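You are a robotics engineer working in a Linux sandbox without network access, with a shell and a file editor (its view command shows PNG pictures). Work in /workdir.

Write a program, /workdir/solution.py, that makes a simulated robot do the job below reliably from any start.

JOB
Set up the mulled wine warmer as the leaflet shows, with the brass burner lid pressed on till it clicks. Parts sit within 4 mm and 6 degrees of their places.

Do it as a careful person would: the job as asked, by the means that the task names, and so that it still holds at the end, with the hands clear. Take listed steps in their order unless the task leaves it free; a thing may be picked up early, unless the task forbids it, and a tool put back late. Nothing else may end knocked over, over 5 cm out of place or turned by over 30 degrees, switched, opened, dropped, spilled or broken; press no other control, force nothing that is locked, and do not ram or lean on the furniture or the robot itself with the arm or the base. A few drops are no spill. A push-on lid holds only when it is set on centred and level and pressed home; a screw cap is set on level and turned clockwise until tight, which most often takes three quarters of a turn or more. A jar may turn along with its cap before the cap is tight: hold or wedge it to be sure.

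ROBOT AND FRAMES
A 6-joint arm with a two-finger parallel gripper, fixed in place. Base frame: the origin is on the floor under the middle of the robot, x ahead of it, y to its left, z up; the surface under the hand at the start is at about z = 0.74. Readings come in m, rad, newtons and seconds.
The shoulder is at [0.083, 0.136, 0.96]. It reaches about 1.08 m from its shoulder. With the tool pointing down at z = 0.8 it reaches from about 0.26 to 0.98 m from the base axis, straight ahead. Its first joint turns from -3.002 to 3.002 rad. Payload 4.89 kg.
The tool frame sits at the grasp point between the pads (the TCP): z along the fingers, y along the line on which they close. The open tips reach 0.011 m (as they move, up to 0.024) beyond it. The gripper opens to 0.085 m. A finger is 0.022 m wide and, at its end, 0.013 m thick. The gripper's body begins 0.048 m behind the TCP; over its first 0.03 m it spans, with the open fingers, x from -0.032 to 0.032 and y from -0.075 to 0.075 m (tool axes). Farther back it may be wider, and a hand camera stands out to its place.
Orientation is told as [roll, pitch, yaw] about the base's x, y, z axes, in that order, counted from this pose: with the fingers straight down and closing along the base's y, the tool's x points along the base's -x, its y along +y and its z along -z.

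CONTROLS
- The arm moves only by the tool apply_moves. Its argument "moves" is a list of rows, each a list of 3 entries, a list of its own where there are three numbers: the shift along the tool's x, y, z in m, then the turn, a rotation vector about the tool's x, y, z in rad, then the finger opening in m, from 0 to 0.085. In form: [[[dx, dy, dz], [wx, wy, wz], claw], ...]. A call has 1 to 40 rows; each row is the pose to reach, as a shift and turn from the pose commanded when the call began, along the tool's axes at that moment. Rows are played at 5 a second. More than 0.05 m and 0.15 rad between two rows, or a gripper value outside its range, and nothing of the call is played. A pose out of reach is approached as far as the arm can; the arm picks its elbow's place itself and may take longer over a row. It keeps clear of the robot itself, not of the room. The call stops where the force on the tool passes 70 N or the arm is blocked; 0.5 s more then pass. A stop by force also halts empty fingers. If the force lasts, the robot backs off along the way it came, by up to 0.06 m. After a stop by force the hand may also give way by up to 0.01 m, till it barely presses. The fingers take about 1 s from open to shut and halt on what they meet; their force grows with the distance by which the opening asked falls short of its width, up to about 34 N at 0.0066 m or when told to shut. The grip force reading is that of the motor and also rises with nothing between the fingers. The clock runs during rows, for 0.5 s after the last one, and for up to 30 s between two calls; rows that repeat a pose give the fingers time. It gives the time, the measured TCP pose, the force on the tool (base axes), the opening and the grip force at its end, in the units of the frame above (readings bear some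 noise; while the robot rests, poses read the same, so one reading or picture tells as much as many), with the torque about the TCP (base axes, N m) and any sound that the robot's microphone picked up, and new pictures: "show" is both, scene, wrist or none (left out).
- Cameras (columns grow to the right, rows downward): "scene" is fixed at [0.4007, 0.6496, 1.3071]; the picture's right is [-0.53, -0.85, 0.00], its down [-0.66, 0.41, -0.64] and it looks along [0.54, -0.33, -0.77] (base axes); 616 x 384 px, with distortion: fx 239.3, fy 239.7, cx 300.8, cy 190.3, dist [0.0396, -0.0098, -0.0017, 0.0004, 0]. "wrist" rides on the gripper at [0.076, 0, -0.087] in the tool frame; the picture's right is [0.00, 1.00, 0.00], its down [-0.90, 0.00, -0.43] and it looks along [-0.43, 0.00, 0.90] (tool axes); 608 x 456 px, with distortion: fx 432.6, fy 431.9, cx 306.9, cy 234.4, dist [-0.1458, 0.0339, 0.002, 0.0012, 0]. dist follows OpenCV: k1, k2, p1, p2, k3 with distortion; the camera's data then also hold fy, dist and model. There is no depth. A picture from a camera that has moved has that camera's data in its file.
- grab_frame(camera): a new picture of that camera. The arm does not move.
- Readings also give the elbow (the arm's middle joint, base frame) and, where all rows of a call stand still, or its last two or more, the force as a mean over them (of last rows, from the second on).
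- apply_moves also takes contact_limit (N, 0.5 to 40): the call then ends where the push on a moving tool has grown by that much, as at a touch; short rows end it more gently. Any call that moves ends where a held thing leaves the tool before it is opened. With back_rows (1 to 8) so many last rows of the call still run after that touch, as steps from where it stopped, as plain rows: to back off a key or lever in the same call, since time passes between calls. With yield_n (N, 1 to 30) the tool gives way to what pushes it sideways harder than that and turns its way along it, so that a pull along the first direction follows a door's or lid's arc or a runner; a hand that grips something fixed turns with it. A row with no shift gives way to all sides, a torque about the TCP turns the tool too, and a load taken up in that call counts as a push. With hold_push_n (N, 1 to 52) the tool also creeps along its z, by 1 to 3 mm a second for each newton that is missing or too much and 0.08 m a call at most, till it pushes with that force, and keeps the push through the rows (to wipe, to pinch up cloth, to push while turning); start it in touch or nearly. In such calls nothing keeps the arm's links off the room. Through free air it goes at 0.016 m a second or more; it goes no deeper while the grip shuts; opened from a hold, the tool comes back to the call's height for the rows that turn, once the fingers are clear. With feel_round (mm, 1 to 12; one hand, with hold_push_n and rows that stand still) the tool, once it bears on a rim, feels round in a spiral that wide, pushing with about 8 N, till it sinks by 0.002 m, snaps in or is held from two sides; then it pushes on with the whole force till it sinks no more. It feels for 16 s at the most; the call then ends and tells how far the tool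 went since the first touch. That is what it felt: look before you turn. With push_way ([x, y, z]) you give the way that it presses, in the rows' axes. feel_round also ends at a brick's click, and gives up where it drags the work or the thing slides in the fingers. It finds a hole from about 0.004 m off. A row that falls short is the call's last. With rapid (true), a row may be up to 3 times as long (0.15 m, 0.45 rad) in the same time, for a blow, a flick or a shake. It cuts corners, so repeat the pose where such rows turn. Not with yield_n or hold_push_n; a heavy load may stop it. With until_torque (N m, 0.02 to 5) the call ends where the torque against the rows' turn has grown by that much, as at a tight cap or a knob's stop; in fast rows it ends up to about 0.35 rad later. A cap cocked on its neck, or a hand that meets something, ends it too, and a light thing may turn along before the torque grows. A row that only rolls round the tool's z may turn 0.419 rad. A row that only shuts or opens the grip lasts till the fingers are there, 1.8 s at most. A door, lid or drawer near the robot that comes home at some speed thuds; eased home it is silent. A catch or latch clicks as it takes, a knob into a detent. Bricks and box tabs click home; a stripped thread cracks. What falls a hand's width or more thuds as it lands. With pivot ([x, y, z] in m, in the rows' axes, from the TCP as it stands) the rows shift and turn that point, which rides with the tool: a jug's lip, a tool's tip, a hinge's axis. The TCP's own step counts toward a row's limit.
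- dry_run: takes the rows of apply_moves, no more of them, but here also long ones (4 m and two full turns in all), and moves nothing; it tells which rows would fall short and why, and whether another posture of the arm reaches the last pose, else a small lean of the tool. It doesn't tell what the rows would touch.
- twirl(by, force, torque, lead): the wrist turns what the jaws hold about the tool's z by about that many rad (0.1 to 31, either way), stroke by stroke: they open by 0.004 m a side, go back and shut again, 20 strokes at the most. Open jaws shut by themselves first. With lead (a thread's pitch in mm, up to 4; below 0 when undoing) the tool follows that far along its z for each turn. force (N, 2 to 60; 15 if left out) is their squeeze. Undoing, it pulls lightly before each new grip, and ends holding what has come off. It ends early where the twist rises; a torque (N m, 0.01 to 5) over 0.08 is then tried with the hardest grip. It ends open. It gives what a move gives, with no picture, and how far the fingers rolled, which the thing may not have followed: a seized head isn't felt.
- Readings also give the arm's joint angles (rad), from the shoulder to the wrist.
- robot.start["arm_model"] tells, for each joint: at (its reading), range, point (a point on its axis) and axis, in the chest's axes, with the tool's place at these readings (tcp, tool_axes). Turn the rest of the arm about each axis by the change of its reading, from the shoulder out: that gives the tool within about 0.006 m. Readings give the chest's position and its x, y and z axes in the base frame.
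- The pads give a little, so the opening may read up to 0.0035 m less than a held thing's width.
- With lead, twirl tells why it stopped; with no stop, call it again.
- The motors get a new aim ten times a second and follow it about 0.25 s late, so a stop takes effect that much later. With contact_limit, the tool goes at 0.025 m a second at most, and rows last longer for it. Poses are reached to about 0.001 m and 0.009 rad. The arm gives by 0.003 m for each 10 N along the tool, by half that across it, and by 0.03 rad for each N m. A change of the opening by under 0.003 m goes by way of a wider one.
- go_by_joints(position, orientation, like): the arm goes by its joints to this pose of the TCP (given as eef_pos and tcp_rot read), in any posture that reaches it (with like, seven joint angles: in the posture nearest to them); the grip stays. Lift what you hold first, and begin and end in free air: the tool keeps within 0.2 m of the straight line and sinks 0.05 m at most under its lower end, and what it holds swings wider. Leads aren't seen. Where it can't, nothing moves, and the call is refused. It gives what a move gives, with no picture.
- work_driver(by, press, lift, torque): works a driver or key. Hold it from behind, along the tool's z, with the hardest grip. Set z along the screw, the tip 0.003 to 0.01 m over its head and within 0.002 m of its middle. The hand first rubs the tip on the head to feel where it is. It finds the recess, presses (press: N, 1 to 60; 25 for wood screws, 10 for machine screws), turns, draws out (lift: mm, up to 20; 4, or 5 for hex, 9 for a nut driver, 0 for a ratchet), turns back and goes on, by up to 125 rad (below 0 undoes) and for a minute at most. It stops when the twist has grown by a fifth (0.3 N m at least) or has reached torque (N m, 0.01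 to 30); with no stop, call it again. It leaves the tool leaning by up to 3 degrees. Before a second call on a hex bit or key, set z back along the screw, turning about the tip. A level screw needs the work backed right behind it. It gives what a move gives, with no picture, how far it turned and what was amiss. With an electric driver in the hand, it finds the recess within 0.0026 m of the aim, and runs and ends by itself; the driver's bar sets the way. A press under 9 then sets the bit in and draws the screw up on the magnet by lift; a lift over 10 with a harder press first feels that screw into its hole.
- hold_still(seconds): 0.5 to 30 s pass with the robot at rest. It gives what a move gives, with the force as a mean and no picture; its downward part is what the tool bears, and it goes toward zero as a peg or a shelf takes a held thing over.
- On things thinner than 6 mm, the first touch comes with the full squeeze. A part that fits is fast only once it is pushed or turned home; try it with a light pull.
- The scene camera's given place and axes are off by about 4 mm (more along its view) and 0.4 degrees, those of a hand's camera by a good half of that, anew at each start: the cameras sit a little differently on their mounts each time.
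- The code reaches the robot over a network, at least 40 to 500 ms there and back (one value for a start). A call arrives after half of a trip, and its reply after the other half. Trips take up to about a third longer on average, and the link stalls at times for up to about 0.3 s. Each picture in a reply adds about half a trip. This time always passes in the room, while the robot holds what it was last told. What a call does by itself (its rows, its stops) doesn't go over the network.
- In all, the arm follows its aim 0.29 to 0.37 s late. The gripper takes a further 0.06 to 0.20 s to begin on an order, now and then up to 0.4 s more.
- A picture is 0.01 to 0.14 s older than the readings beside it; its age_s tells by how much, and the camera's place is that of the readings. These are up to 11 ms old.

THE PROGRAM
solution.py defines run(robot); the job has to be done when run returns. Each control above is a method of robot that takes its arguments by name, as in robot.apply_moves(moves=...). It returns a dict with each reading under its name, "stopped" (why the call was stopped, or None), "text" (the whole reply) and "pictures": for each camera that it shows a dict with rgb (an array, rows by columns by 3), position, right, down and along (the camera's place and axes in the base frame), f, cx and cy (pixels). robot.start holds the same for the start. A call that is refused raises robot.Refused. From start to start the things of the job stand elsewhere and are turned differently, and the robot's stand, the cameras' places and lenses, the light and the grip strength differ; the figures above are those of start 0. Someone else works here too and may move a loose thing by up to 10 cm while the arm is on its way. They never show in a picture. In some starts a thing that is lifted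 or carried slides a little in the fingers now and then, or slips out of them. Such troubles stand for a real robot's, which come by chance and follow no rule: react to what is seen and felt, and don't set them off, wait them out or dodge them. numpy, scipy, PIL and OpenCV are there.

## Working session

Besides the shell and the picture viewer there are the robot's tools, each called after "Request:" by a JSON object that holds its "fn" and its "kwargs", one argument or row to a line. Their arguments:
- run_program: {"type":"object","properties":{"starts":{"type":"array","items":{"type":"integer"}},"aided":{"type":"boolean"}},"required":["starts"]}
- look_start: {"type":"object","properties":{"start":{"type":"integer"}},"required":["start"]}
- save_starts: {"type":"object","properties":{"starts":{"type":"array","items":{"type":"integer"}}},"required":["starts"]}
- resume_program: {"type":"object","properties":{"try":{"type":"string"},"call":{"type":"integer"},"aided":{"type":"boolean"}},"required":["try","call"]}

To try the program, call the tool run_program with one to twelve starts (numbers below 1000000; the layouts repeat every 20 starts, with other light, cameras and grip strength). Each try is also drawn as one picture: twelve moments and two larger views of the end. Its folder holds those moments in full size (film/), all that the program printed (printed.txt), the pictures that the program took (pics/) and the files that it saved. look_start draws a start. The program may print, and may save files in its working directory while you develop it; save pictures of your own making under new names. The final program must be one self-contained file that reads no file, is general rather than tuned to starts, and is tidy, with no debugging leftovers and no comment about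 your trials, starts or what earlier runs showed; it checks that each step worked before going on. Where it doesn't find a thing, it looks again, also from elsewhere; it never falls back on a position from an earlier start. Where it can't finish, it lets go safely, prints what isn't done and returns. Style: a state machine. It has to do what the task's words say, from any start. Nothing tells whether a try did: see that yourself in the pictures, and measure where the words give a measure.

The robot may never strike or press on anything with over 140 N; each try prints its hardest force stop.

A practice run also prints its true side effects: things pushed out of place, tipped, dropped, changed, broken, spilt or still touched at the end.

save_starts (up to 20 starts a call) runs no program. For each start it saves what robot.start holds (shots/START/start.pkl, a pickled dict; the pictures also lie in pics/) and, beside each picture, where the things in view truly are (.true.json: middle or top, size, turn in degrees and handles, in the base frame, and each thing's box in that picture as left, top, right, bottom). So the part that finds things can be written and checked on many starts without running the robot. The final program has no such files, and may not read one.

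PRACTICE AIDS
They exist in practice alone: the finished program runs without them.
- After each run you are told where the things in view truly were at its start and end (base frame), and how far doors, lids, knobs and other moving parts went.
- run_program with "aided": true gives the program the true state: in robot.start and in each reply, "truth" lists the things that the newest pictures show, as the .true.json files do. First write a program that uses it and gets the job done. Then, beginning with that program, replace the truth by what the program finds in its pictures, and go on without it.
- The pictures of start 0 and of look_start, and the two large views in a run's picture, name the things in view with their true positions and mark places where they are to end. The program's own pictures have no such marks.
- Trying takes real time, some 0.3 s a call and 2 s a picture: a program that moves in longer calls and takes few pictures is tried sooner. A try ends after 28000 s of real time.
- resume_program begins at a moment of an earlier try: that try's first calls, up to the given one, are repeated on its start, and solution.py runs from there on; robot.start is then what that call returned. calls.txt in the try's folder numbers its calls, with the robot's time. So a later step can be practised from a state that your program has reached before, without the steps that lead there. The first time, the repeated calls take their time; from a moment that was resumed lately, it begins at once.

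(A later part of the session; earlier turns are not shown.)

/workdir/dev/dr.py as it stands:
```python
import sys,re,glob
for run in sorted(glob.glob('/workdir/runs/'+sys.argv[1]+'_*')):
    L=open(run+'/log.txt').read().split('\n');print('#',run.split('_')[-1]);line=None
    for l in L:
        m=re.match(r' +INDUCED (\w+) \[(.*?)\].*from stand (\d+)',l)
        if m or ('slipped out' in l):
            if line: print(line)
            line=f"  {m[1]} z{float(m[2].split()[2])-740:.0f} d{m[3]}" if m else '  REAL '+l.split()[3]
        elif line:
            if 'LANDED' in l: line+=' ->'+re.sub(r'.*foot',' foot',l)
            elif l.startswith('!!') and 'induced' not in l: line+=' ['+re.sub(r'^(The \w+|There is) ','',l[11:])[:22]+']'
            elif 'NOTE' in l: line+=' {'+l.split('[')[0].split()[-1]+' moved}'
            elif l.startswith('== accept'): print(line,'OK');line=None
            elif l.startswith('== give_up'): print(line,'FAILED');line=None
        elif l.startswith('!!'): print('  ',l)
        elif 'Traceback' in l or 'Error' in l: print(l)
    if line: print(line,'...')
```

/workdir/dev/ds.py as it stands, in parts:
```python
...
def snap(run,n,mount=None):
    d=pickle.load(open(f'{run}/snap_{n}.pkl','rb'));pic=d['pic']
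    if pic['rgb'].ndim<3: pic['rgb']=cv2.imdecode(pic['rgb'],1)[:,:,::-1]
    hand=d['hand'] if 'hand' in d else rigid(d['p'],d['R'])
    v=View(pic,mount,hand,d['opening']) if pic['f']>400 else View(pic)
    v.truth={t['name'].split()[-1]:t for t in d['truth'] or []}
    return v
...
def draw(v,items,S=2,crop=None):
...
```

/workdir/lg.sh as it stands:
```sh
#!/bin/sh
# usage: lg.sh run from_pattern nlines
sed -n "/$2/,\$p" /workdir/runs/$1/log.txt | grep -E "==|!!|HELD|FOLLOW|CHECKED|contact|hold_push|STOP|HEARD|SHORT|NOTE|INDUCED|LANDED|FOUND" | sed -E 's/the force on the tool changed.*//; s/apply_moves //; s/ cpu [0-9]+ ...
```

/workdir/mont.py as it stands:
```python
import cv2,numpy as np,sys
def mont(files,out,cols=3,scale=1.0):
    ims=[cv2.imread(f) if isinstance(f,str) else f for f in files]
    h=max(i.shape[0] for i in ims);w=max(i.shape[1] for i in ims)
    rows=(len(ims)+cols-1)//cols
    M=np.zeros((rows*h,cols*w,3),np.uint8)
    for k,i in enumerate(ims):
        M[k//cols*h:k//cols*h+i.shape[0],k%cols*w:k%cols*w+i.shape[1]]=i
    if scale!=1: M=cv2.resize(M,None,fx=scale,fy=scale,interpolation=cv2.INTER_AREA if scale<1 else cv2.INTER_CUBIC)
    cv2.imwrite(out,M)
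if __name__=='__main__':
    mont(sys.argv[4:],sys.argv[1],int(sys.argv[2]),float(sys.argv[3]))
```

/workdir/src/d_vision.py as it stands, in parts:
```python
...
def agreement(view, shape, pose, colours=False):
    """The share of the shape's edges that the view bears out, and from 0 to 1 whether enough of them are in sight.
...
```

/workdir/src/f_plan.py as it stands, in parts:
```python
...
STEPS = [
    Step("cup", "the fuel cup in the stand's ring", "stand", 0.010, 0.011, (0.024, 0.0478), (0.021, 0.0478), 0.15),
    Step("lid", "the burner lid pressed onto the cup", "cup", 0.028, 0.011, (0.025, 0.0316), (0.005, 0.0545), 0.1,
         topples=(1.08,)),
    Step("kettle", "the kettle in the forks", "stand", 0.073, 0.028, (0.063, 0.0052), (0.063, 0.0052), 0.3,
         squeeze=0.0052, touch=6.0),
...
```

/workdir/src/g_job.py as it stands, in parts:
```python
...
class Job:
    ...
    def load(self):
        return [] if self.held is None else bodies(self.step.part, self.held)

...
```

Request:
{"fn": "run_program", "kwargs": {
  "starts": [56,57,59,60,61,62],
  "aided": true
}}

```text
start 56: the program ran to its end; ended at 1314 s after 398 calls; force stops 0; side effects: none; picture: runs/025_start56/film.png
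truly, at the start (base frame, m): iron warmer stand middle [0.531, 0.23, 0.825], turned -59.0 degrees; fuel cup middle [0.469, 0.064, 0.757], turned -118.0 degrees; copper kettle middle [0.691, 0.563, 0.784], turned 101.0 degrees; spice basket middle [0.698, 0.074, 0.769], turned 72.0 degrees; sugar cradle middle [0.696, 0.227, 0.748], turned -80.0 degrees; sugar loaf middle [0.445, -0.048, 0.791], turned 106.0 degrees; brass burner lid middle [0.615, -0.101, 0.751], turned 36.0 degrees
truly, at the end (base frame, m): iron warmer stand middle [0.531, 0.23, 0.825], turned -59.0 degrees; fuel cup middle [0.531, 0.23, 0.767], turned -138.0 degrees; copper kettle middle [0.531, 0.23, 0.857], turned 121.0 degrees; spice basket middle [0.699, 0.131, 0.762], turned -6.0 degrees; sugar cradle middle [0.696, 0.23, 0.748], turned -80.0 degrees; sugar loaf middle [0.445, -0.048, 0.791], turned 106.0 degrees; leaflet middle [0.921, 0.106, 0.873], turned -79.0 degrees
The cup slipped (induced).
The lid slipped (induced).
The lid isn't between the fingers.
The lid has moved.
The lid was set down for a new hold.
The stand isn't where it was.
The kettle was set down for a new hold.
The kettle slipped (induced).
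The kettle was set down for a new hold.
The basket isn't where it was.
The basket wasn't found.
The basket isn't where it was.
The basket was set down for a new hold.
The basket slipped (induced).
The basket isn't where it was.
Not done: the spice basket in the kettle's ring; the sugar cradle across the kettle; the sugar loaf in the cradle.

start 57: the program ran to its end; ended at 331 s after 102 calls; force stops 0; side effects: none; picture: runs/025_start57/film.png
truly, at the start (base frame, m): iron warmer stand middle [0.541, 0.097, 0.825], turned -140.0 degrees; fuel cup middle [0.735, 0.014, 0.757], turned -89.0 degrees; copper kettle middle [0.663, 0.419, 0.784], turned -163.0 degrees; spice basket middle [0.607, -0.166, 0.769], turned 119.0 degrees; sugar cradle middle [0.72, -0.332, 0.748], turned -44.0 degrees; sugar loaf middle [0.77, -0.074, 0.791], turned 14.0 degrees; brass burner lid middle [0.482, -0.077, 0.751], turned 71.0 degrees
truly, at the end (base frame, m): iron warmer stand middle [0.541, 0.097, 0.825], turned -140.0 degrees; fuel cup middle [0.578, 0.03, 0.763], turned -61.0 degrees; copper kettle middle [0.663, 0.419, 0.784], turned -163.0 degrees; spice basket middle [0.607, -0.166, 0.769], turned 119.0 degrees; sugar cradle middle [0.72, -0.332, 0.748], turned -44.0 degrees; sugar loaf middle [0.77, -0.074, 0.791], turned 14.0 degrees; brass burner lid middle [0.482, -0.077, 0.751], turned 71.0 degrees; leaflet middle [0.917, 0.147, 0.873], turned -91.0 degrees
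The cup slipped (induced).
The cup isn't where it was.
The cup isn't where it was.
The cup isn't where it was.
The cup isn't where it was.
The cup isn't where it was.
The cup isn't where it was.
The cup isn't where it was.
The cup isn't where it was.
Not done: the fuel cup in the stand's ring; the burner lid pressed onto the cup; the kettle in the forks; the spice basket in the kettle's ring; the sugar cradle across the kettle; the sugar loaf in the cradle.

start 59: the program ran to its end; ended at 363 s after 137 calls; force stops 0; side effects: none; picture: runs/025_start59/film.png
truly, at the start (base frame, m): iron warmer stand middle [0.498, 0.246, 0.825], turned -145.0 degrees; fuel cup middle [0.703, 0.32, 0.757], turned -131.0 degrees; copper kettle middle [0.579, 0.481, 0.784], turned -13.0 degrees; spice basket middle [0.621, 0.03, 0.769], turned 156.0 degrees; sugar cradle middle [0.647, -0.107, 0.748], turned 85.0 degrees; sugar loaf middle [0.707, 0.171, 0.791], turned 141.0 degrees; brass burner lid middle [0.698, 0.088, 0.751], turned -74.0 degrees
truly, at the end (base frame, m): iron warmer stand middle [0.498, 0.246, 0.825], turned -145.0 degrees; fuel cup middle [0.498, 0.245, 0.767], turned -127.0 degrees; copper kettle middle [0.579, 0.481, 0.784], turned -13.0 degrees; spice basket middle [0.621, 0.03, 0.769], turned 156.0 degrees; sugar cradle middle [0.647, -0.107, 0.748], turned 85.0 degrees; sugar loaf middle [0.707, 0.171, 0.791], turned 141.0 degrees; brass burner lid middle [0.497, 0.202, 0.777], turned 32.0 degrees
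The cup slipped (induced).
The lid slipped (induced).
The lid wasn't found.
The lid wasn't found.
Not done: the burner lid pressed onto the cup; the kettle in the forks; the spice basket in the kettle's ring; the sugar cradle across the kettle; the sugar loaf in the cradle.

start 60: the program ran to its end; ended at 1294 s after 521 calls; force stops 0; side effects: none; picture: runs/025_start60/film.png
truly, at the start (base frame, m): iron warmer stand middle [0.527, 0.148, 0.825], turned 91.0 degrees; fuel cup middle [0.633, -0.074, 0.757], turned 119.0 degrees; copper kettle middle [0.571, 0.544, 0.784], turned 140.0 degrees; spice basket middle [0.543, 0.0, 0.769], turned 68.0 degrees; sugar cradle middle [0.69, -0.226, 0.748], turned -43.0 degrees; sugar loaf middle [0.713, 0.119, 0.791], turned -86.0 degrees; brass burner lid middle [0.399, 0.03, 0.751], turned 148.0 degrees
truly, at the end (base frame, m): iron warmer stand middle [0.527, 0.148, 0.825], turned 91.0 degrees; copper kettle middle [0.528, 0.147, 0.857], turned 91.0 degrees; spice basket middle [0.527, 0.148, 0.846], turned 121.0 degrees; sugar cradle middle [0.528, 0.147, 0.902], turned 91.0 degrees; sugar loaf middle [0.623, 0.447, 0.76], turned 99.0 degrees; plunger middle [0.585, 0.795, 0.789], turned -90.0 degrees
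The cup slipped (induced).
The lid slipped (induced).
The kettle slipped (induced).
The kettle wasn't found.
The kettle was set down for a new hold.
The basket slipped (induced).
The cradle slipped (induced).
The loaf slipped (induced).
The loaf was set down for a new hold.
The loaf was set down for a new hold.
The loaf was set down for a new hold.
The loaf was set down for a new hold.
The loaf was set down for a new hold.
The loaf was set down for a new hold.
The loaf was set down for a new hold.
The loaf was set down for a new hold.
Not done: the sugar loaf in the cradle.

start 61: the program ran to its end; ended at 1218 s after 560 calls; force stops 0; side effects: ww cup was dropped, not set down; ww sugar was dropped, not set down; picture: runs/025_start61/film.png
truly, at the start (base frame, m): iron warmer stand middle [0.675, 0.204, 0.825], turned 5.0 degrees; fuel cup middle [0.5, -0.049, 0.757], turned -176.0 degrees; copper kettle middle [0.632, 0.425, 0.784], turned -146.0 degrees; spice basket middle [0.694, -0.223, 0.769], turned 88.0 degrees; sugar cradle middle [0.73, 0.01, 0.748], turned -73.0 degrees; sugar loaf middle [0.78, -0.228, 0.791], turned 175.0 degrees; brass burner lid middle [0.615, -0.189, 0.751], turned -120.0 degrees; leaflet middle [0.925, 0.092, 0.873], turned -87.0 degrees
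truly, at the end (base frame, m): iron warmer stand middle [0.674, 0.205, 0.825], turned 5.0 degrees; fuel cup middle [0.675, 0.205, 0.767], turned -51.0 degrees; copper kettle middle [0.674, 0.205, 0.857], turned -175.0 degrees; spice basket middle [0.674, 0.206, 0.846], turned 116.0 degrees; sugar cradle middle [0.675, 0.204, 0.902], turned 5.0 degrees; sugar loaf middle [0.674, 0.204, 0.947], turned -68.0 degrees; leaflet middle [0.925, 0.092, 0.873], turned -87.0 degrees
The cup slipped (induced).
The lid isn't between the fingers.
The lid has moved.
The lid slipped (induced).
The lid slipped out of the fingers.
The kettle slipped (induced).
The kettle didn't go into its seat.
The kettle was set down for a new hold.
The basket slipped (induced).
The cradle slipped (induced).
The cradle was set down for a new hold.
The cradle didn't go into its seat.
The cradle was set down for a new hold.
The loaf slipped (induced).
The mulled wine warmer is set up.

start 62: the program ran to its end; ended at 1078 s after 401 calls; force stops 0; side effects: none; picture: runs/025_start62/film.png
truly, at the start (base frame, m): iron warmer stand middle [0.461, -0.315, 0.825], turned -70.0 degrees; fuel cup middle [0.532, -0.521, 0.757], turned -125.0 degrees; copper kettle middle [0.714, -0.185, 0.784], turned 172.0 degrees; spice basket middle [0.299, -0.653, 0.769], turned -130.0 degrees; sugar cradle middle [0.43, -0.813, 0.748], turned 128.0 degrees; sugar loaf middle [0.451, -0.547, 0.791], turned -126.0 degrees; brass burner lid middle [0.349, -0.422, 0.751], turned 143.0 degrees; leaflet middle [0.735, -0.649, 0.873], turned -144.0 degrees
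truly, at the end (base frame, m): iron warmer stand middle [0.461, -0.315, 0.825], turned -70.0 degrees; fuel cup middle [0.462, -0.314, 0.767], turned -159.0 degrees; copper kettle middle [0.461, -0.314, 0.857], turned 110.0 degrees; spice basket middle [0.461, -0.315, 0.846], turned -108.0 degrees; sugar cradle middle [0.461, -0.314, 0.902], turned 110.0 degrees; sugar loaf middle [0.46, -0.313, 0.947], turned -58.0 degrees
The cup slipped (induced).
The lid isn't between the fingers.
The lid has moved.
The lid slipped (induced).
The lid was set down for a new hold.
The kettle slipped (induced).
The basket slipped (induced).
The cradle slipped out of the fingers.
The cradle slipped (induced).
The loaf slipped (induced).
The mulled wine warmer is set up.
```

```bash
cd /workdir; python3 dev/dr.py 025
```

```text
# start56
  cup z81 d127 -> foot 0.74 tilt 0 OK
  lid z118 d28 -> foot 0.737 tilt 18 [isn't between the fing] [has moved] [was set down for a new] OK
   !! TROUBLE The stand isn't where it was
   !! TROUBLE The kettle was set down for a new hold
  kettle z95 d198 {basket moved} -> foot 0.737 tilt 2 [was set down for a new] OK
   !! TROUBLE The basket isn't where it was
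   !! TROUBLE The basket wasn't found
   !! TROUBLE The basket isn't where it was
   !! TROUBLE The basket was set down for a new hold
  basket z46 d172 -> foot 0.733 tilt 94 [isn't where it was] FAILED
# start57
  cup z98 d67 -> foot 0.738 tilt 18 [isn't where it was] [isn't where it was] [isn't where it was] [isn't where it was] [isn't where it was] [isn't where it was] [isn't where it was] [isn't where it was] FAILED
# start59
  cup z94 d158 -> foot 0.74 tilt 0 OK
  lid z93 d21 -> foot 0.742 tilt 43 [wasn't found] [wasn't found] FAILED
# start60
  cup z79 d0 -> foot 0.75 tilt 0 OK
  lid z25 d145 -> foot 0.74 tilt 0 OK
  kettle z149 d75 -> foot 0.725 tilt 30 [wasn't found] [was set down for a new] OK
  basket z108 d2 -> foot 0.817 tilt 0 OK
  cradle z54 d216 -> foot 0.74 tilt 0 OK
  loaf z173 d104 -> foot 0.732 tilt 94 [was set down for a new] [was set down for a new] [was set down for a new] [was set down for a new] [was set down for a new] [was set down for a new] [was set down for a new] [was set down for a new] FAILED
# start61
  cup z139 d76 -> foot 0.74 tilt 0 OK
   !! TROUBLE The lid isn't between the fingers
   !! TROUBLE The lid has moved
  lid z39 d139 -> foot 0.74 tilt 0
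  REAL lid -> foot 0.74 tilt 0 OK
  kettle z102 d176 -> foot 0.74 tilt 0 [didn't go into its sea] [was set down for a new] OK
  basket z108 d1 -> foot 0.817 tilt 0 OK
  cradle z195 d0 -> foot 0.887 tilt 11 [was set down for a new] [didn't go into its sea] [was set down for a new] OK
  loaf z190 d71 -> foot 0.74 tilt 0 OK
# start62
  cup z114 d189 -> foot 0.74 tilt 0 OK
   !! TROUBLE The lid isn't between the fingers
   !! TROUBLE The lid has moved
  lid z69 d1 -> foot 0.779 tilt 0 [was set down for a new] OK
  kettle z139 d82 -> foot 0.74 tilt 0 OK
  basket z108 d1 -> foot 0.817 tilt 0 OK
  REAL cradle -> foot 0.74 tilt 0
  cradle z150 d180 -> foot 0.74 tilt 0 OK
  loaf z172 d110 -> foot 0.74 tilt 0 OK
```

```bash
cd /workdir && ./lg.sh 025_start57 "INDUCED" 14; echo; ./lg.sh 025_start59 "INDUCED lid" 8;  echo; ./lg.sh 025_start60 "INDUCED loaf" 40
```

```text
 INDUCED cup [571.6 37.1 837.5] yaw -5.4 tilt 0 from stand 67
!! TROUBLE The cup slipped (induced)
== recover cup call 31
== search cup call 33
 LANDED cup [0.578, 0.03, 0.763] foot 0.738 tilt 18
 FOUND cup [581.4 26.9 740. ] yaw 14.8 tilt 0 TRUE [0.578, 0.03] foot 0.738 yaw -61 tilt 18
== review cup call 37
== approach cup call 41
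 FOLLOW cup True [581.3 26.9 740. ] yaw -10.3 tilt 0 TRUE [0.578, 0.03] foot 0.738 yaw -61 tilt 18
!! TROUBLE The cup isn't where it was
== search cup call 45
 FOUND cup [581.3 27. 740. ] yaw 16.9 tilt 0 TRUE [0.578, 0.03] foot 0.738 yaw -61 tilt 18
== approach cup call 49
 FOLLOW cup True [581.4 27.4 740. ] yaw 16.3 tilt 0 TRUE [0.578, 0.03] foot 0.738 yaw -61 tilt 18

 INDUCED lid [497.7 224.3 833.1] yaw -10 tilt 0 from stand 21
!! TROUBLE The lid slipped (induced)
== recover lid call 80
== search lid call 82
 LANDED lid [0.497, 0.202, 0.777] foot 0.742 tilt 43
!! TROUBLE The lid wasn't found
== search lid call 109
!! TROUBLE The lid wasn't found

 INDUCED loaf [630.5 134.6 913. ] yaw 2.2 tilt 0.2 from stand 104
!! TROUBLE The loaf slipped (induced)
== recover loaf call 309
== search loaf call 311
 LANDED loaf [0.662, 0.497, 0.76] foot 0.732 tilt 94
 #324 n=16 {'contact_limit': 15} t=884.4 p=[0.7641, 0.4191, 0.9614] F=[-0.14, -0.1, -0.2] op=0.0854 g=0.1 
 FOUND loaf [712.1 510.1 763.1] yaw -164.9 tilt 93.4 TRUE [0.662, 0.497] foot 0.732 yaw 72 tilt 94
== review loaf call 325
== approach loaf call 331
 FOLLOW loaf True [711.8 509.7 763.1] yaw -165.1 tilt 93.4 TRUE [0.662, 0.497] foot 0.732 yaw 72 tilt 94
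 FOLLOW loaf True [712.3 509.8 763.1] yaw -165 tilt 93.4 TRUE [0.662, 0.497] foot 0.732 yaw 72 tilt 94
== grasp loaf call 335
 #336 n=15 {'contact_limit': 5} t=916 p=[0.6726, 0.5009, 0.7735] F=[0.2, 0.4, -0.7] op=0.0663 g=0 
 HELD loaf same [-40. -0.2 9.4] world [712.4 510.6 807.3] yaw 15 tilt 93.4 TRUE [0.662, 0.497] foot 0.776 yaw 73 tilt 94
== put_down loaf call 344
 HELD loaf same [-40. -0.2 9.4] world [665.5 474.3 804.6] yaw 29.6 tilt 93.1 TRUE [0.62, 0.449] foot 0.774 yaw 89 tilt 93
 #350 n=15 {'contact_limit': 3.5} t=936.9 p=[0.6341, 0.4531, 0.7725] F=[0.1, 0.2, -0.2] op=0.0425 g=14.3 STOP stopped in row 13: 
!! TROUBLE The loaf was set down for a new hold
== search loaf call 352
 FOUND loaf [668.5 472.3 763.1] yaw -150.2 tilt 93.4 TRUE [0.624, 0.447] foot 0.731 yaw 94 tilt 94
== approach loaf call 356
 FOLLOW loaf True [668.7 472. 763.1] yaw -150.3 tilt 93.4 TRUE [0.624, 0.447] foot 0.731 yaw 94 tilt 94
 FOLLOW loaf True [668.7 472.1 763.1] yaw -150.3 tilt 93.4 TRUE [0.624, 0.447] foot 0.731 yaw 94 tilt 94
== grasp loaf call 360
 #361 n=15 {'contact_limit': 5} t=967.1 p=[0.6339, 0.4521, 0.7718] F=[0.0, 0.5, 0.4] op=0.0664 g=0.2 
 HELD loaf same [-40.1 -0.1 8.8] world [668.9 470.3 807.4] yaw 29.7 tilt 93.3 TRUE [0.624, 0.445] foot 0.775 yaw 98 tilt 93
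== put_down loaf call 365
 HELD loaf same [-40.1 -0.1 8.8] world [670.2 472.4 803.1] yaw 29.7 tilt 93.4 TRUE [0.625, 0.446] foot 0.77 yaw 98 tilt 94
 #371 n=15 {'contact_limit': 3.5} t=983.2 p=[0.6346, 0.4537, 0.7722] F=[-0.7, 0.5, 0.0] op=0.042 g=13.7 STOP stopped in row 12: 
!! TROUBLE The loaf was set down for a new hold
== search loaf call 373
 FOUND loaf [669.5 473.7 763.1] yaw -150 tilt 93.4 TRUE [0.625, 0.448] foot 0.73 yaw 99 tilt 93
== approach loaf call 377
 FOLLOW loaf True [669.9 473.7 763.1] yaw -150.1 tilt 93.4 TRUE [0.625, 0.448] foot 0.73 yaw 99 tilt 93
 FOLLOW loaf True [669.8 473.6 763.1] yaw -150 tilt 93.4 TRUE [0.625, 0.448] foot 0.73 yaw 99 tilt 93
== grasp loaf call 381
 #382 n=15 {'contact_limit': 5} t=1013.7 p=[0.6355, 0.4551, 0.7704] F=[-0.2, 0.1, 0.7] op=0.0663 g=0 
 HELD loaf same [-39.6 -0.1 8.7] world [668.9 474.9 809.8] yaw 30 tilt 93.3 TRUE [0.624, 0.449] foot 0.777 yaw 99 tilt 94
== put_down loaf call 388
 HELD loaf same [-39.6 -0.1 8.7] world [669.9 473. 804.2] yaw 30 tilt 93.4 TRUE [0.625, 0.447] foot 0.771 yaw 98 tilt 94
```

```bash
cd /workdir && grep -B12 "The stand isn't where" runs/025_start56/log.txt | cut -c1-170 | tail -12; ./lg.sh 025_start56 "INDUCED kettle" 75 | grep -v "^ #"
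```

```text
   #185 look
      settle kettle 1 0.52 [ 0.9 56.9 76.3] yaw 134.4 tilt 178.0
      settle kettle 1 0.80 [ 1.1 56.8 74.4] yaw 134.3 tilt 179.2
   HELD kettle NEW [ 1.1 56.8 74.4] world [692.6 559.8 784.1] yaw -78.1 tilt 0.9  TRUE [0.693, 0.561] foot 0.781 yaw 102.0 tilt 1
== carry kettle call 185 cpu 101
   ROUTE kettle 4 4 3 3 3 3 3 3 3 6 8 10 12 16 19 21 21 21 21
   #186 apply_moves n=19  t=476.0 p=[0.6688, 0.2146, 1.0232] r=[0.012, -0.012, 1.307] F=[-0.27, -0.83, -3.46] op=0.0053 g=21.1    
   #187 look
      settle kettle 1 0.79 [ 1.  56.8 75.4] yaw 134.4 tilt 178.9
   HELD kettle NEW [ 1.  56.8 75.4] world [613.  229.5 948.5] yaw -59.5 tilt 0.4  TRUE [0.614, 0.23] foot 0.947 yaw 121.0 tilt 1
      settle stand 1 0.40 [531.3 229.6 740. ] yaw -59.2 tilt 0.0
!! TROUBLE The stand isn't where it was
 INDUCED kettle [697.4 122.2 835.3] yaw -59.5 tilt 0.3 from stand 198
!! TROUBLE The kettle slipped (induced)
== recover kettle call 220
== search kettle call 222
 NOTE moved spice basket [0.698, 0.074, 0.769] [0.694, 0.034, 0.76] 90
 LANDED kettle [0.674, 0.143, 0.787] foot 0.737 tilt 2
 FOUND kettle [676.3 143.1 742.1] yaw -38.1 tilt 2.3 TRUE [0.674, 0.143] foot 0.737 yaw 142 tilt 2
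== approach kettle call 226
 FOLLOW kettle True [675.5 144.1 741.8] yaw -38.3 tilt 2.2 TRUE [0.674, 0.143] foot 0.737 yaw 142 tilt 2
 FOLLOW kettle True [674.9 143.8 741.8] yaw -38.3 tilt 1.7 TRUE [0.674, 0.143] foot 0.737 yaw 142 tilt 2
== grasp kettle call 230
 HELD kettle NEW [-18.7 59.4 71.3] world [672.4 157.1 787.8] yaw -37.5 tilt 1.2 TRUE [0.674, 0.156] foot 0.782 yaw 142 tilt 2
== put_down kettle call 237
 HELD kettle NEW [-15.9 57.5 78.3] world [581.3 -25.3 773.2] yaw -88.1 tilt 3.9 TRUE [0.583, -0.023] foot 0.761 yaw 92 tilt 5
!! TROUBLE The kettle was set down for a new hold
== search kettle call 246
 FOUND kettle [581.3 -20.3 740. ] yaw -89.4 tilt 0 TRUE [0.581, -0.02] foot 0.74 yaw 90 tilt 0
== review kettle call 250
== approach kettle call 256
 FOLLOW kettle True [581.6 -20.3 740. ] yaw -89.5 tilt 0 TRUE [0.581, -0.02] foot 0.74 yaw 90 tilt 0
 FOLLOW kettle True [581.4 -20.5 740. ] yaw -89.5 tilt 0 TRUE [0.581, -0.02] foot 0.74 yaw 90 tilt 0
== grasp kettle call 260
 HELD kettle NEW [ 0.7 -56.8 76. ] world [581.7 -19.1 783.6] yaw -89.1 tilt 0.9 TRUE [0.582, -0.02] foot 0.782 yaw 91 tilt 1
== carry kettle call 269
 HELD kettle NEW [ 0.8 -55.8 81.5] world [488.4 72.8 853.9] yaw -58.3 tilt 0.2 TRUE [0.489, 0.073] foot 0.853 yaw 122 tilt 0
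== seat kettle call 271
 HELD kettle NEW [ 0.7 -56.1 82.5] world [530.8 230.7 842.7] yaw -59.3 tilt 0.5 TRUE [0.531, 0.231] foot 0.842 yaw 121 tilt 1
== check kettle call 281
== accept kettle call 285
 CHECKED kettle [530.7 230. 813. ] yaw -59.4 tilt 0 TRUE [0.531, 0.23] foot 0.813 yaw 121 tilt 0
== begin basket call 285
== approach basket call 287
!! TROUBLE The basket isn't where it was
== search basket call 289
!! TROUBLE The basket wasn't found
== search basket call 324
 FOUND basket [697.4 63.2 760. ] yaw -96 tilt 90 TRUE [0.694, 0.034] foot 0.736 yaw -6 tilt 90
== review basket call 334
== approach basket call 340
 FOLLOW basket True [697.4 64.3 760. ] yaw -95.9 tilt 90 TRUE [0.694, 0.034] foot 0.736 yaw -6 tilt 90
!! TROUBLE The basket isn't where it was
== search basket call 344
 FOUND basket [697.4 63.3 760. ] yaw -95.8 tilt 90 TRUE [0.694, 0.034] foot 0.736 yaw -6 tilt 90
== approach basket call 348
 FOLLOW basket True [697.7 63.9 760. ] yaw -96.4 tilt 90 TRUE [0.694, 0.034] foot 0.736 yaw -6 tilt 90
 FOLLOW basket True [697.8 64. 760. ] yaw -96.6 tilt 90 TRUE [0.694, 0.034] foot 0.736 yaw -6 tilt 90
== grasp basket call 352
 HELD basket same [-23. 0. 30.] world [693.4 36.8 796. ] yaw 83.5 tilt 89.9 TRUE [0.69, 0.008] foot 0.772 yaw -6 tilt 90
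== put_down basket call 359
 HELD basket NEW [-21.8 0. 29. ] world [681.9 -70.2 781.1] yaw 60 tilt 0.2 TRUE [0.682, -0.071] foot 0.78 yaw 49 tilt 0
!! TROUBLE The basket was set down for a new hold
== search basket call 367
 FOUND basket [681.8 -70.8 740. ] yaw 12.1 tilt 0 TRUE [0.682, -0.071] foot 0.74 yaw 49 tilt 0
== approach basket call 371
 FOLLOW basket True [682. -70.9 740. ] yaw 18 tilt 0 TRUE [0.682, -0.071] foot 0.74 yaw 49 tilt 0
 FOLLOW basket True [681.6 -70.9 740. ] yaw 18 tilt 0 TRUE [0.682, -0.071] foot 0.74 yaw 49 tilt 0
== grasp basket call 375
 HELD basket same [ 0.1 -0. 64.6] world [681. -69.8 784.2] yaw -18 tilt 0.1 TRUE [0.681, -0.07] foot 0.785 yaw 49 tilt 0
== carry basket call 381
 INDUCED basket [701.1 202.6 786. ] yaw -10.1 tilt 0.1 from stand 172
!! TROUBLE The basket slipped (induced)
== recover basket call 383
== search basket call 385
 LANDED basket [0.699, 0.131, 0.762] foot 0.733 tilt 94
 FOUND basket [694.6 159.9 760. ] yaw -90.2 tilt 90 TRUE [0.699, 0.131] foot 0.733 yaw -6 tilt 94
```

```bash
cd /workdir && ./lg.sh 025_start61 "INDUCED kettle" 44 | cut -c1-150;  ./lg.sh 025_start61 "INDUCED cradle" 64 | cut -c1-150 | grep -v HELD
```

```text
 INDUCED kettle [663.4 379.8 842.3] yaw 12.1 tilt 0.3 from stand 176
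!! TROUBLE The kettle slipped (induced)
== recover kettle call 173
== search kettle call 175
 LANDED kettle [0.666, 0.334, 0.784] foot 0.74 tilt 0
 FOUND kettle [665.5 333.9 740. ] yaw -10.1 tilt 0 TRUE [0.666, 0.334] foot 0.74 yaw 170 tilt 0
== review kettle call 179
== approach kettle call 185
 FOLLOW kettle True [665.1 333.8 740. ] yaw -10.1 tilt 0 TRUE [0.666, 0.334] foot 0.74 yaw 170 tilt 0
 FOLLOW kettle True [665.2 333.8 740. ] yaw -10.1 tilt 0 TRUE [0.666, 0.334] foot 0.74 yaw 170 tilt 0
== grasp kettle call 189
 #190 n=14 {'contact_limit': 5} t=431.1 p=[0.6304, 0.3836, 0.8143] F=[0.1, 0.6, 0.1] op=0.0298 g=0.1 
 HELD kettle NEW [ 1. -56.4 78.7] world [662.9 336.6 779.5] yaw -11.8 tilt 1.4 TRUE [0.664, 0.336] foot 0.777 yaw 168 tilt 2
== carry kettle call 198
 HELD kettle NEW [ 1.7 -56.6 78.5] world [673. 44. 861.5] yaw 4.6 tilt 0.4 TRUE [0.673, 0.045] foot 0.86 yaw -175 tilt 1
== seat kettle call 200
 HELD kettle NEW [ 1.3 -56.1 84.8] world [673.2 206. 839.2] yaw 4.1 tilt 0.6 TRUE [0.674, 0.206] foot 0.837 yaw 178 tilt 1
 #210 n=30 {'contact_limit': 6.0} t=465.6 p=[0.6296, 0.2404, 0.9164] F=[-0.9, -0.4, -2.9] op=0.0043 g=26.9 STOP stopped in row 12: 
 HELD kettle NEW [ 2.3 -55.8 84.4] world [672.8 202.6 840.7] yaw 4.5 tilt 1.2 TRUE [0.674, 0.204] foot 0.838 yaw 179 tilt 1
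 #214 n=30 {'contact_limit': 6.0} t=472 p=[0.63, 0.2388, 0.9182] F=[0.4, -0.2, -1.4] op=0.0043 g=26.3 STOP stopped in row 9: 
 HELD kettle NEW [ 7.9 -54.1 84.7] world [669.7 200.2 840.1] yaw 5.6 tilt 4.4 TRUE [0.673, 0.202] foot 0.83 yaw 177 tilt 4
 #222 n=30 {'contact_limit': 6.0} t=483.5 p=[0.6276, 0.2402, 0.917] F=[-0.2, 0.7, -0.4] op=0.0037 g=26.3 STOP stopped in row 10: 
 HELD kettle NEW [ 6.5 -54.5 85.5] world [674.2 204.9 839. ] yaw 4.3 tilt 1.2 TRUE [0.674, 0.205] foot 0.836 yaw 176 tilt 2
 #227 n=30 {'contact_limit': 6.0} t=491.3 p=[0.6301, 0.2416, 0.9185] F=[0.0, -0.6, -3.6] op=0.0041 g=27 STOP stopped in row 9: 
 HELD kettle NEW [ 11.4 -53.8 84.2] world [671.7 202.1 843.1] yaw 7.5 tilt 4 TRUE [0.674, 0.205] foot 0.834 yaw 176 tilt 4
 #234 n=30 {'contact_limit': 6.0} t=500.9 p=[0.6299, 0.2412, 0.9214] F=[0.1, 0.4, -1.6] op=0.0041 g=26.4 STOP stopped in row 5: 
 HELD kettle NEW [ 11.7 -53.5 84.3] world [673.7 203.4 843.2] yaw 4.7 tilt 0.1 TRUE [0.674, 0.204] foot 0.842 yaw 173 tilt 1
 #239 n=30 {'contact_limit': 6.0} t=507.8 p=[0.6293, 0.2439, 0.9214] F=[0.1, -0.3, -2.4] op=0.0041 g=27.2 STOP stopped in row 6: 
 HELD kettle NEW [ 11.5 -53.5 84.1] world [673.5 205.1 843. ] yaw 4.9 tilt 0.2 TRUE [0.674, 0.206] foot 0.842 yaw 173 tilt 0
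 #246 n=30 {'contact_limit': 6.0} t=516.6 p=[0.6309, 0.2404, 0.9211] F=[-0.1, -0.3, -2.3] op=0.0041 g=26.9 STOP stopped in row 5: 
 HELD kettle NEW [ 11.6 -52.8 84.6] world [674.3 203.4 843.3] yaw 4.8 tilt 0.5 TRUE [0.675, 0.204] foot 0.841 yaw 173 tilt 1
 #250 n=30 {'contact_limit': 6.0} t=522.5 p=[0.6297, 0.2412, 0.9213] F=[1.5, -0.4, 0.0] op=0.0041 g=27.3 STOP stopped in row 6: 
 HELD kettle NEW [ 11.8 -52.7 84.6] world [673.8 203.9 843.2] yaw 5.9 tilt 0.1 TRUE [0.675, 0.205] foot 0.842 yaw 174 tilt 0
 #255 n=30 {'contact_limit': 6.0} t=529.2 p=[0.6315, 0.2434, 0.9213] F=[1.4, 0.0, -1.0] op=0.0041 g=27.2 STOP stopped in row 5: 
!! TROUBLE The kettle didn't go into its seat
== put_down kettle call 257
 HELD kettle NEW [ 11.7 -53.5 84.9] world [525.2 4.6 779.4] yaw -30.1 tilt 0.5 TRUE [0.525, 0.005] foot 0.777 yaw 138 tilt 1
 #264 n=15 {'contact_limit': 6.0} t=547.7 p=[0.5091, 0.0616, 0.8223] F=[0.5, 0.9, -2.7] op=0.0041 g=26.8 STOP stopped in row 13: 
!! TROUBLE The kettle was set down for a new hold
== search kettle call 266
 FOUND kettle [523.9 5.3 740. ] yaw -41.5 tilt 0 TRUE [0.525, 0.005] foot 0.74 yaw 139 tilt 0
== review kettle call 271
== approach kettle call 278
 FOLLOW kettle True [523.9 5.5 740. ] yaw -41.5 tilt 0 TRUE [0.525, 0.005] foot 0.74 yaw 139 tilt 0
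 INDUCED cradle [673.8 204. 935. ] yaw 4.8 tilt 0 from stand 0
!! TROUBLE The cradle slipped (induced)
== recover cradle call 350
== search cradle call 352
 LANDED cradle [0.683, 0.181, 0.909] foot 0.887 tilt 11
 FOUND cradle [683.8 182.1 901.2] yaw 2.2 tilt 11.2 TRUE [0.683, 0.181] foot 0.887 yaw 1 tilt 11
== approach cradle call 356
 FOLLOW cradle True [683.5 181.9 902. ] yaw 2.3 tilt 11.7 TRUE [0.683, 0.181] foot 0.887 yaw 1 tilt 11
 FOLLOW cradle True [683.6 182.1 901.3] yaw 2.3 tilt 11.6 TRUE [0.683, 0.181] foot 0.887 yaw 1 tilt 11
== grasp cradle call 360
 #361 n=15 {'contact_limit': 5} t=815.5 p=[0.6823, 0.1763, 0.9265] F=[-0.1, -1.0, -0.7] op=0.0792 g=0 
== put_down cradle call 369
 #375 n=15 {'contact_limit': 3.5} t=839.6 p=[0.6753, 0.0042, 0.7657] F=[-0.6, 0.5, 0.7] op=0.0547 g=11.7 STOP stopped in row 10: 
!! TROUBLE The cradle was set down for a new hold
== search cradle call 377
 FOUND cradle [675.2 4.3 740. ] yaw 0.3 tilt 0 TRUE [0.676, 0.004] foot 0.74 yaw 0 tilt 0
== review cradle call 381
== approach cradle call 387
 FOLLOW cradle True [675.1 4. 740. ] yaw 0.1 tilt 0 TRUE [0.676, 0.004] foot 0.74 yaw 0 tilt 0
 FOLLOW cradle True [675.1 4. 740. ] yaw 0.2 tilt 0 TRUE [0.676, 0.004] foot 0.74 yaw 0 tilt 0
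== grasp cradle call 391
 #392 n=14 {'contact_limit': 5} t=880.5 p=[0.6756, 0.0036, 0.7655] F=[-0.4, -0.1, 0.4] op=0.0793 g=0.1 
== carry cradle call 400
== seat cradle call 402
 #409 n=25 {'contact_limit': 3.5} t=907.8 p=[0.6742, 0.2035, 0.9387] F=[0.4, -0.6, -0.3] op=0.0548 g=28.7 STOP stopped in row 9: 
 #415 n=25 {'contact_limit': 3.5} t=916.6 p=[0.6754, 0.2043, 0.9381] F=[-0.3, -0.3, -0.6] op=0.0548 g=28.9 STOP stopped in row 11: 
 #420 n=25 {'contact_limit': 3.5} t=923.8 p=[0.6736, 0.2035, 0.9389] F=[-0.2, -0.7, -0.8] op=0.0548 g=28.6 STOP stopped in row 9: 
 #426 n=25 {'contact_limit': 3.5} t=932.4 p=[0.6734, 0.2065, 0.9382] F=[-1.2, 0.1, 0.2] op=0.0548 g=28.6 STOP stopped in row 9: 
 #430 n=25 {'contact_limit': 3.5} t=938.7 p=[0.674, 0.2019, 0.9377] F=[0.1, -0.2, -1.3] op=0.0548 g=29.1 STOP stopped in row 10: 
 #436 n=25 {'contact_limit': 3.5} t=946.9 p=[0.6736, 0.2034, 0.9392] F=[-0.4, 0.2, -0.6] op=0.0548 g=28.5 STOP stopped in row 8: 
 #442 n=25 {'contact_limit': 3.5} t=955.6 p=[0.6752, 0.2025, 0.9382] F=[-0.8, -0.4, -1.7] op=0.0548 g=28.1 STOP stopped in row 10: 
 #447 n=25 {'contact_limit': 3.5} t=963.6 p=[0.6754, 0.2043, 0.9345] F=[-0.3, -0.3, -0.4] op=0.0548 g=28.8 STOP stopped in row 12: 
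 #453 n=25 {'contact_limit': 3.5} t=972.1 p=[0.6746, 0.2042, 0.9406] F=[0.9, -0.3, -0.6] op=0.0548 g=29 STOP stopped in row 8: 
!! TROUBLE The cradle didn't go into its seat
== put_down cradle call 455
 #464 n=15 {'contact_limit': 3.5} t=993 p=[0.6749, 0.0042, 0.7706] F=[0.3, 1.0, 0.0] op=0.0548 g=28.7 STOP stopped in row 11: 
!! TROUBLE The cradle was set down for a new hold
== search cradle call 466
 FOUND cradle [674.8 4.1 740. ] yaw -3.2 tilt 0 TRUE [0.675, 0.004] foot 0.74 yaw -3 tilt 0
== review cradle call 470
== approach cradle call 476
 FOLLOW cradle True [674.5 4.1 740. ] yaw -3.2 tilt 0 TRUE [0.675, 0.004] foot 0.74 yaw -3 tilt 0
 FOLLOW cradle True [674.6 3.9 740. ] yaw -3.2 tilt 0 TRUE [0.675, 0.004] foot 0.74 yaw -3 tilt 0
== grasp cradle call 480
 #481 n=14 {'contact_limit': 5} t=1034 p=[0.6741, 0.0033, 0.7654] F=[-0.3, -0.2, -0.1] op=0.0799 g=0 
== carry cradle call 487
== seat cradle call 489
```

```bash
cd /workdir && ./lg.sh 025_start61 "== grasp cradle call 391" 30 | cut -c1-150 | grep  HELD; grep "HELD" runs/024_start47/log.txt | grep cradle | cut -c1-150; grep -h "HELD" runs/02[45]_*/log.txt | python3 -c "
import sys,re
import numpy as np
for l in sys.stdin:
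    m=re.match(r' +HELD (\w+) (\w+) \[(.*?)\] world \[(.*?)\] yaw (\S+) tilt (\S+) +TRUE \[(.*?)\] foot (\S+) yaw (\S+) tilt (\S+)',l)
    if not m: continue
    w=np.array(m[4].split(),float);t=np.array(m[7].split(','),float)*1e3
    dy=(float(m[5])-float(m[9])+90)%180-90 if m[1] in('kettle','cradle') else 0
    dt=float(m[6])-float(m[10]);dz=w[2]-float(m[8])*1e3
    if float(m[10])<3 and (abs(dy)>2 or abs(dz)>3.5 or np.linalg.norm(w[:2]-t)>2.5) or abs(dt)>2.5: print(m[1],m[2],(w[:2]-t).round(1),'dz',round(dz,1),'dyaw',round(dy,1),'tilt',m[6],m[10])
"
```

```text
 HELD cradle same [ 0.4 -0. 24.7] world [674.9 5.5 784.8] yaw 0.2 tilt 0 TRUE [0.676, 0.005] foot 0.785 yaw 0 tilt 0
 HELD cradle NEW [ 0.4 -0.1 27. ] world [674.9 124.6 932.6] yaw 4.7 tilt 0.1 TRUE [0.676, 0.125] foot 0.932 yaw 4 tilt 0
 HELD cradle NEW [ 0.5 -0.1 30.5] world [674.4 205.2 915. ] yaw 4.7 tilt 0.1 TRUE [0.675, 0.205] foot 0.915 yaw 2 tilt 0
 HELD cradle same [ 0.5 -0.1 30.5] world [673.8 203.4 914.7] yaw 4.7 tilt 0.1 TRUE [0.674, 0.204] foot 0.912 yaw 2 tilt 1
 HELD cradle same [ 0.5 -0.1 30.5] world [675. 204.3 914.5] yaw 4.6 tilt 0.1 TRUE [0.676, 0.204] foot 0.914 yaw 2 tilt 0
 HELD cradle same [ 0.5 -0.1 30.5] world [673.4 203.4 915. ] yaw 4.6 tilt 0.1 TRUE [0.674, 0.204] foot 0.913 yaw 2 tilt 1
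 HELD cradle same [ 0.5 -0.1 30.5] world [673.1 206.5 914.3] yaw 4.8 tilt 0.1 TRUE [0.674, 0.207] foot 0.911 yaw 2 tilt 2
 HELD cradle same [ 0.5 -0.1 30.5] world [673.8 202.2 914.3] yaw 4.8 tilt 0.3 TRUE [0.675, 0.202] foot 0.91 yaw 2 tilt 2
 HELD cradle same [ 0.5 -0.1 30.5] world [674.1 204. 914.9] yaw 4.8 tilt 0.1 TRUE [0.675, 0.204] foot 0.913 yaw 2 tilt 1
 HELD cradle same [ 0.5 -0.1 30.5] world [673.7 203.1 914.8] yaw 4.4 tilt 0.1 TRUE [0.675, 0.203] foot 0.912 yaw 1 tilt 2
 HELD cradle same [ 0.5 -0.1 30.5] world [675.2 204.1 914.5] yaw 5.9 tilt 0.1 TRUE [0.676, 0.204] foot 0.914 yaw 3 tilt 1
 HELD cradle same [ 0.5 -0.1 30.5] world [673.6 5.4 778.1] yaw 0.3 tilt 0.4 TRUE [0.674, 0.005] foot 0.777 yaw -3 tilt 1
   HELD cradle same [ 0.4 -0.  25.1] world [ 602.8 -508.5  784.7] yaw 11.7 tilt 0.0  TRUE [0.602, -0.509] foot 0.785 yaw -168.0 tilt 0
   HELD cradle same [ 0.4 -0.  25.1] world [ 640.6 -281.7  933.7] yaw -109.3 tilt 0.3  TRUE [0.641, -0.281] foot 0.933 yaw 71.0 tilt 0
   HELD cradle same [ 0.4 -0.  25.1] world [ 600.4 -242.3  918.3] yaw -109.8 tilt 0.1  TRUE [0.601, -0.241] foot 0.918 yaw 70.0 tilt 0
   HELD cradle same [ 0.4 -0.  25.1] world [ 600.6 -243.1  916.9] yaw -109.3 tilt 0.2  TRUE [0.601, -0.242] foot 0.917 yaw 71.0 tilt 0
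   HELD cradle same [ 0.4 -0.  25.1] world [ 600.2 -243.8  914.8] yaw -109.8 tilt 0.1  TRUE [0.6, -0.243] foot 0.915 yaw 70.0 tilt 0
   HELD cradle same [ 0.4 -0.  25.1] world [ 600.9 -241.1  915.6] yaw -109.8 tilt 0.1  TRUE [0.601, -0.24] foot 0.911 yaw 70.0 tilt 3
   HELD cradle same [ 0.4 -0.  25.1] world [ 600.9 -244.8  915.4] yaw -110.1 tilt 0.2  TRUE [0.601, -0.244] foot 0.915 yaw 70.0 tilt 1
   HELD cradle same [ 0.4 -0.  25.1] world [ 598.6 -241.2  915.2] yaw -109.5 tilt 0.0  TRUE [0.599, -0.24] foot 0.911 yaw 71.0 tilt 3
   HELD cradle same [ 0.4 -0.  25.1] world [ 602.1 -242.7  915.1] yaw -109.5 tilt 0.1  TRUE [0.602, -0.242] foot 0.915 yaw 70.0 tilt 0
basket same [-2.4 -1.5] dz 1.3 dyaw 0 tilt 2.0 0
basket same [-2.6  0.5] dz 2.2 dyaw 0 tilt 0.2 2
cradle same [-0.1 -1.1] dz 4.6 dyaw 0.2 tilt 0.1 3
cradle same [-0.4 -1.2] dz 4.2 dyaw -0.5 tilt 0.0 3
kettle NEW [-0.4 -1.8] dz 4.1 dyaw -0.4 tilt 0.9 1
kettle NEW [-1.6  1.1] dz 5.8 dyaw 0.5 tilt 1.2 2
kettle NEW [-0.8  0. ] dz 2.2 dyaw 6.1 tilt 0.6 1
kettle NEW [-1.2 -1.4] dz 2.7 dyaw 5.5 tilt 1.2 1
kettle NEW [ 0.2 -0.1] dz 3.0 dyaw 8.3 tilt 1.2 2
kettle NEW [-0.3 -0.6] dz 1.2 dyaw 11.7 tilt 0.1 1
kettle NEW [-0.5 -0.9] dz 1.0 dyaw 11.9 tilt 0.2 0
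kettle NEW [-0.7 -0.6] dz 2.3 dyaw 11.8 tilt 0.5 1
kettle NEW [-1.2 -1.1] dz 1.2 dyaw 11.9 tilt 0.1 0
kettle NEW [ 0.2 -0.4] dz 2.4 dyaw 11.9 tilt 0.5 1
cradle same [-0.1  1.5] dz 23.2 dyaw 2.3 tilt 11.6 16
cradle same [-0.6  0. ] dz 9.2 dyaw 0.2 tilt 0.1 6
cradle NEW [-0.6  0.2] dz 0.0 dyaw 2.7 tilt 0.1 0
cradle same [-0.2 -0.6] dz 2.7 dyaw 2.7 tilt 0.1 1
cradle same [-1.   0.3] dz 0.5 dyaw 2.6 tilt 0.1 0
cradle same [-0.6 -0.6] dz 2.0 dyaw 2.6 tilt 0.1 1
cradle same [-0.9 -0.5] dz 3.3 dyaw 2.8 tilt 0.1 2
cradle same [-1.2  0.2] dz 4.3 dyaw 2.8 tilt 0.3 2
cradle same [-0.9  0. ] dz 1.9 dyaw 2.8 tilt 0.1 1
cradle same [-1.3  0.1] dz 2.8 dyaw 3.4 tilt 0.1 2
cradle same [-0.8  0.1] dz 0.5 dyaw 2.9 tilt 0.1 1
cradle same [-0.4  0.4] dz 1.1 dyaw 3.3 tilt 0.4 1
cradle same [ 0.5 -0.3] dz 5.1 dyaw -0.1 tilt 0.3 3
```

```bash
cd /workdir && sed -n '/== seat cradle/,/== check cradle/p' runs/024_start47/log.txt | grep -E "contact_limit|HELD" | cut -c1-160; sed -n '/== check cradle/,/== begin/p' runs/024_start47/log.txt | grep -E "CHECKED"; grep "CHECKED kettle" runs/024_start47/log.txt
```

```text
   HELD cradle same [ 0.4 -0.  25.1] world [ 600.4 -242.3  918.3] yaw -109.8 tilt 0.1  TRUE [0.601, -0.241] foot 0.918 yaw 70.0 tilt 0
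   #180 apply_moves n=25 {'contact_limit': 3.5} t=351.5 p=[0.6005, -0.2432, 0.9219] r=[0.002, 0.0, -1.92] F=[-0.4, 0.7, -1.6] op=0.0548 g=35.3  STOP stopped in 
   HELD cradle same [ 0.4 -0.  25.1] world [ 600.6 -243.1  916.9] yaw -109.3 tilt 0.2  TRUE [0.601, -0.242] foot 0.917 yaw 71.0 tilt 0
   #185 apply_moves n=25 {'contact_limit': 3.5} t=360.5 p=[0.6003, -0.2444, 0.9247] r=[0.002, 0.003, -1.92] F=[-0.6, -0.2, -1.7] op=0.0548 g=35.1  STOP stopped 
   HELD cradle same [ 0.4 -0.  25.1] world [ 600.2 -243.8  914.8] yaw -109.8 tilt 0.1  TRUE [0.6, -0.243] foot 0.915 yaw 70.0 tilt 0
   #189 apply_moves n=25 {'contact_limit': 3.5} t=368.6 p=[0.6009, -0.2419, 0.9227] r=[0.002, 0.005, -1.92] F=[-0.5, -0.9, 0.3] op=0.0548 g=35.5  STOP stopped i
   HELD cradle same [ 0.4 -0.  25.1] world [ 600.9 -241.1  915.6] yaw -109.8 tilt 0.1  TRUE [0.601, -0.24] foot 0.911 yaw 70.0 tilt 3
   #194 apply_moves n=25 {'contact_limit': 3.5} t=377.0 p=[0.6007, -0.2442, 0.9277] r=[-0.002, 0.001, -1.924] F=[-0.4, -0.3, -1.1] op=0.0548 g=34.4  STOP stoppe
   HELD cradle same [ 0.4 -0.  25.1] world [ 600.9 -244.8  915.4] yaw -110.1 tilt 0.2  TRUE [0.601, -0.244] foot 0.915 yaw 70.0 tilt 1
   #202 apply_moves n=25 {'contact_limit': 3.5} t=389.6 p=[0.5997, -0.2416, 0.9226] r=[0.0, 0.004, -1.915] F=[0.2, -0.2, 0.2] op=0.0548 g=34.8  STOP stopped in 
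   HELD cradle same [ 0.4 -0.  25.1] world [ 598.6 -241.2  915.2] yaw -109.5 tilt 0.0  TRUE [0.599, -0.24] foot 0.911 yaw 71.0 tilt 3
   #207 apply_moves n=25 {'contact_limit': 3.5} t=397.8 p=[0.6021, -0.2428, 0.9294] r=[-0.002, 0.0, -1.916] F=[-0.1, 0.2, -0.9] op=0.0548 g=35.5  STOP stopped i
   HELD cradle same [ 0.4 -0.  25.1] world [ 602.1 -242.7  915.1] yaw -109.5 tilt 0.1  TRUE [0.602, -0.242] foot 0.915 yaw 70.0 tilt 0
   #215 apply_moves n=25 {'contact_limit': 3.5} t=411.4 p=[0.599, -0.2429, 0.9181] r=[0.007, 0.004, -1.915] F=[0.3, 0.2, -0.3] op=0.0548 g=35.0  STOP stopped in
   CHECKED cradle [ 600.6 -241.2  893. ] yaw -109.5 tilt 0.0  TRUE [0.6, -0.242] foot 0.893 yaw 70.0 tilt 0
   CHECKED kettle [ 600.6 -242.6  813. ] yaw -109.6 tilt 0.0  TRUE [0.6, -0.243] foot 0.813 yaw 70.0 tilt 0
```

```bash
cd /workdir/dev && cat > u3.py <<'E'
from ds import *
import re
ims=[]
for a in sys.argv[1:]:
    run,n=a.split(':');run='/workdir/runs/'+run;n=n.zfill(3)
    d=pickle.load(open(f'{run}/snap_{n}.pkl','rb'));v=snap(run,n,d['mount']);st=STEPS[len(d['built'])]
    ims.append(draw(v,[(st.shape,v.hand@d['held'])],1));print(a,agreement(v,st.shape,v.hand@d['held']))
mont(ims,'/workdir/pics/a.png',2)
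E
grep -n "look" /workdir/runs/025_start61/log.txt | awk '{print $2}' | tr '\n' ' ' | grep -o "#19.*#23" | cut -c1-80;  grep -n "look" /workdir/runs/025_start61/log.txt | awk '{print $2}' | tr '\n' ' ' | grep -o "#39.*#43"; sed -n '/== seat cradle/,/== check cradle/p' /workdir/runs/024_start47/log.txt | grep look | tr '\n' ' '
```

```text
#19 #21 #23 #26 #28 #34 #36 #38 #40 #42 #44 #47 #50 #52 #56 #66 #68 #70 #72 #75 
#391 #397 #400 #402 #406 #411 #417 #422 #428 #432 #43
   #177 look    #182 look    #187 look    #191 look    #196 look    #204 look    #209 look 
```

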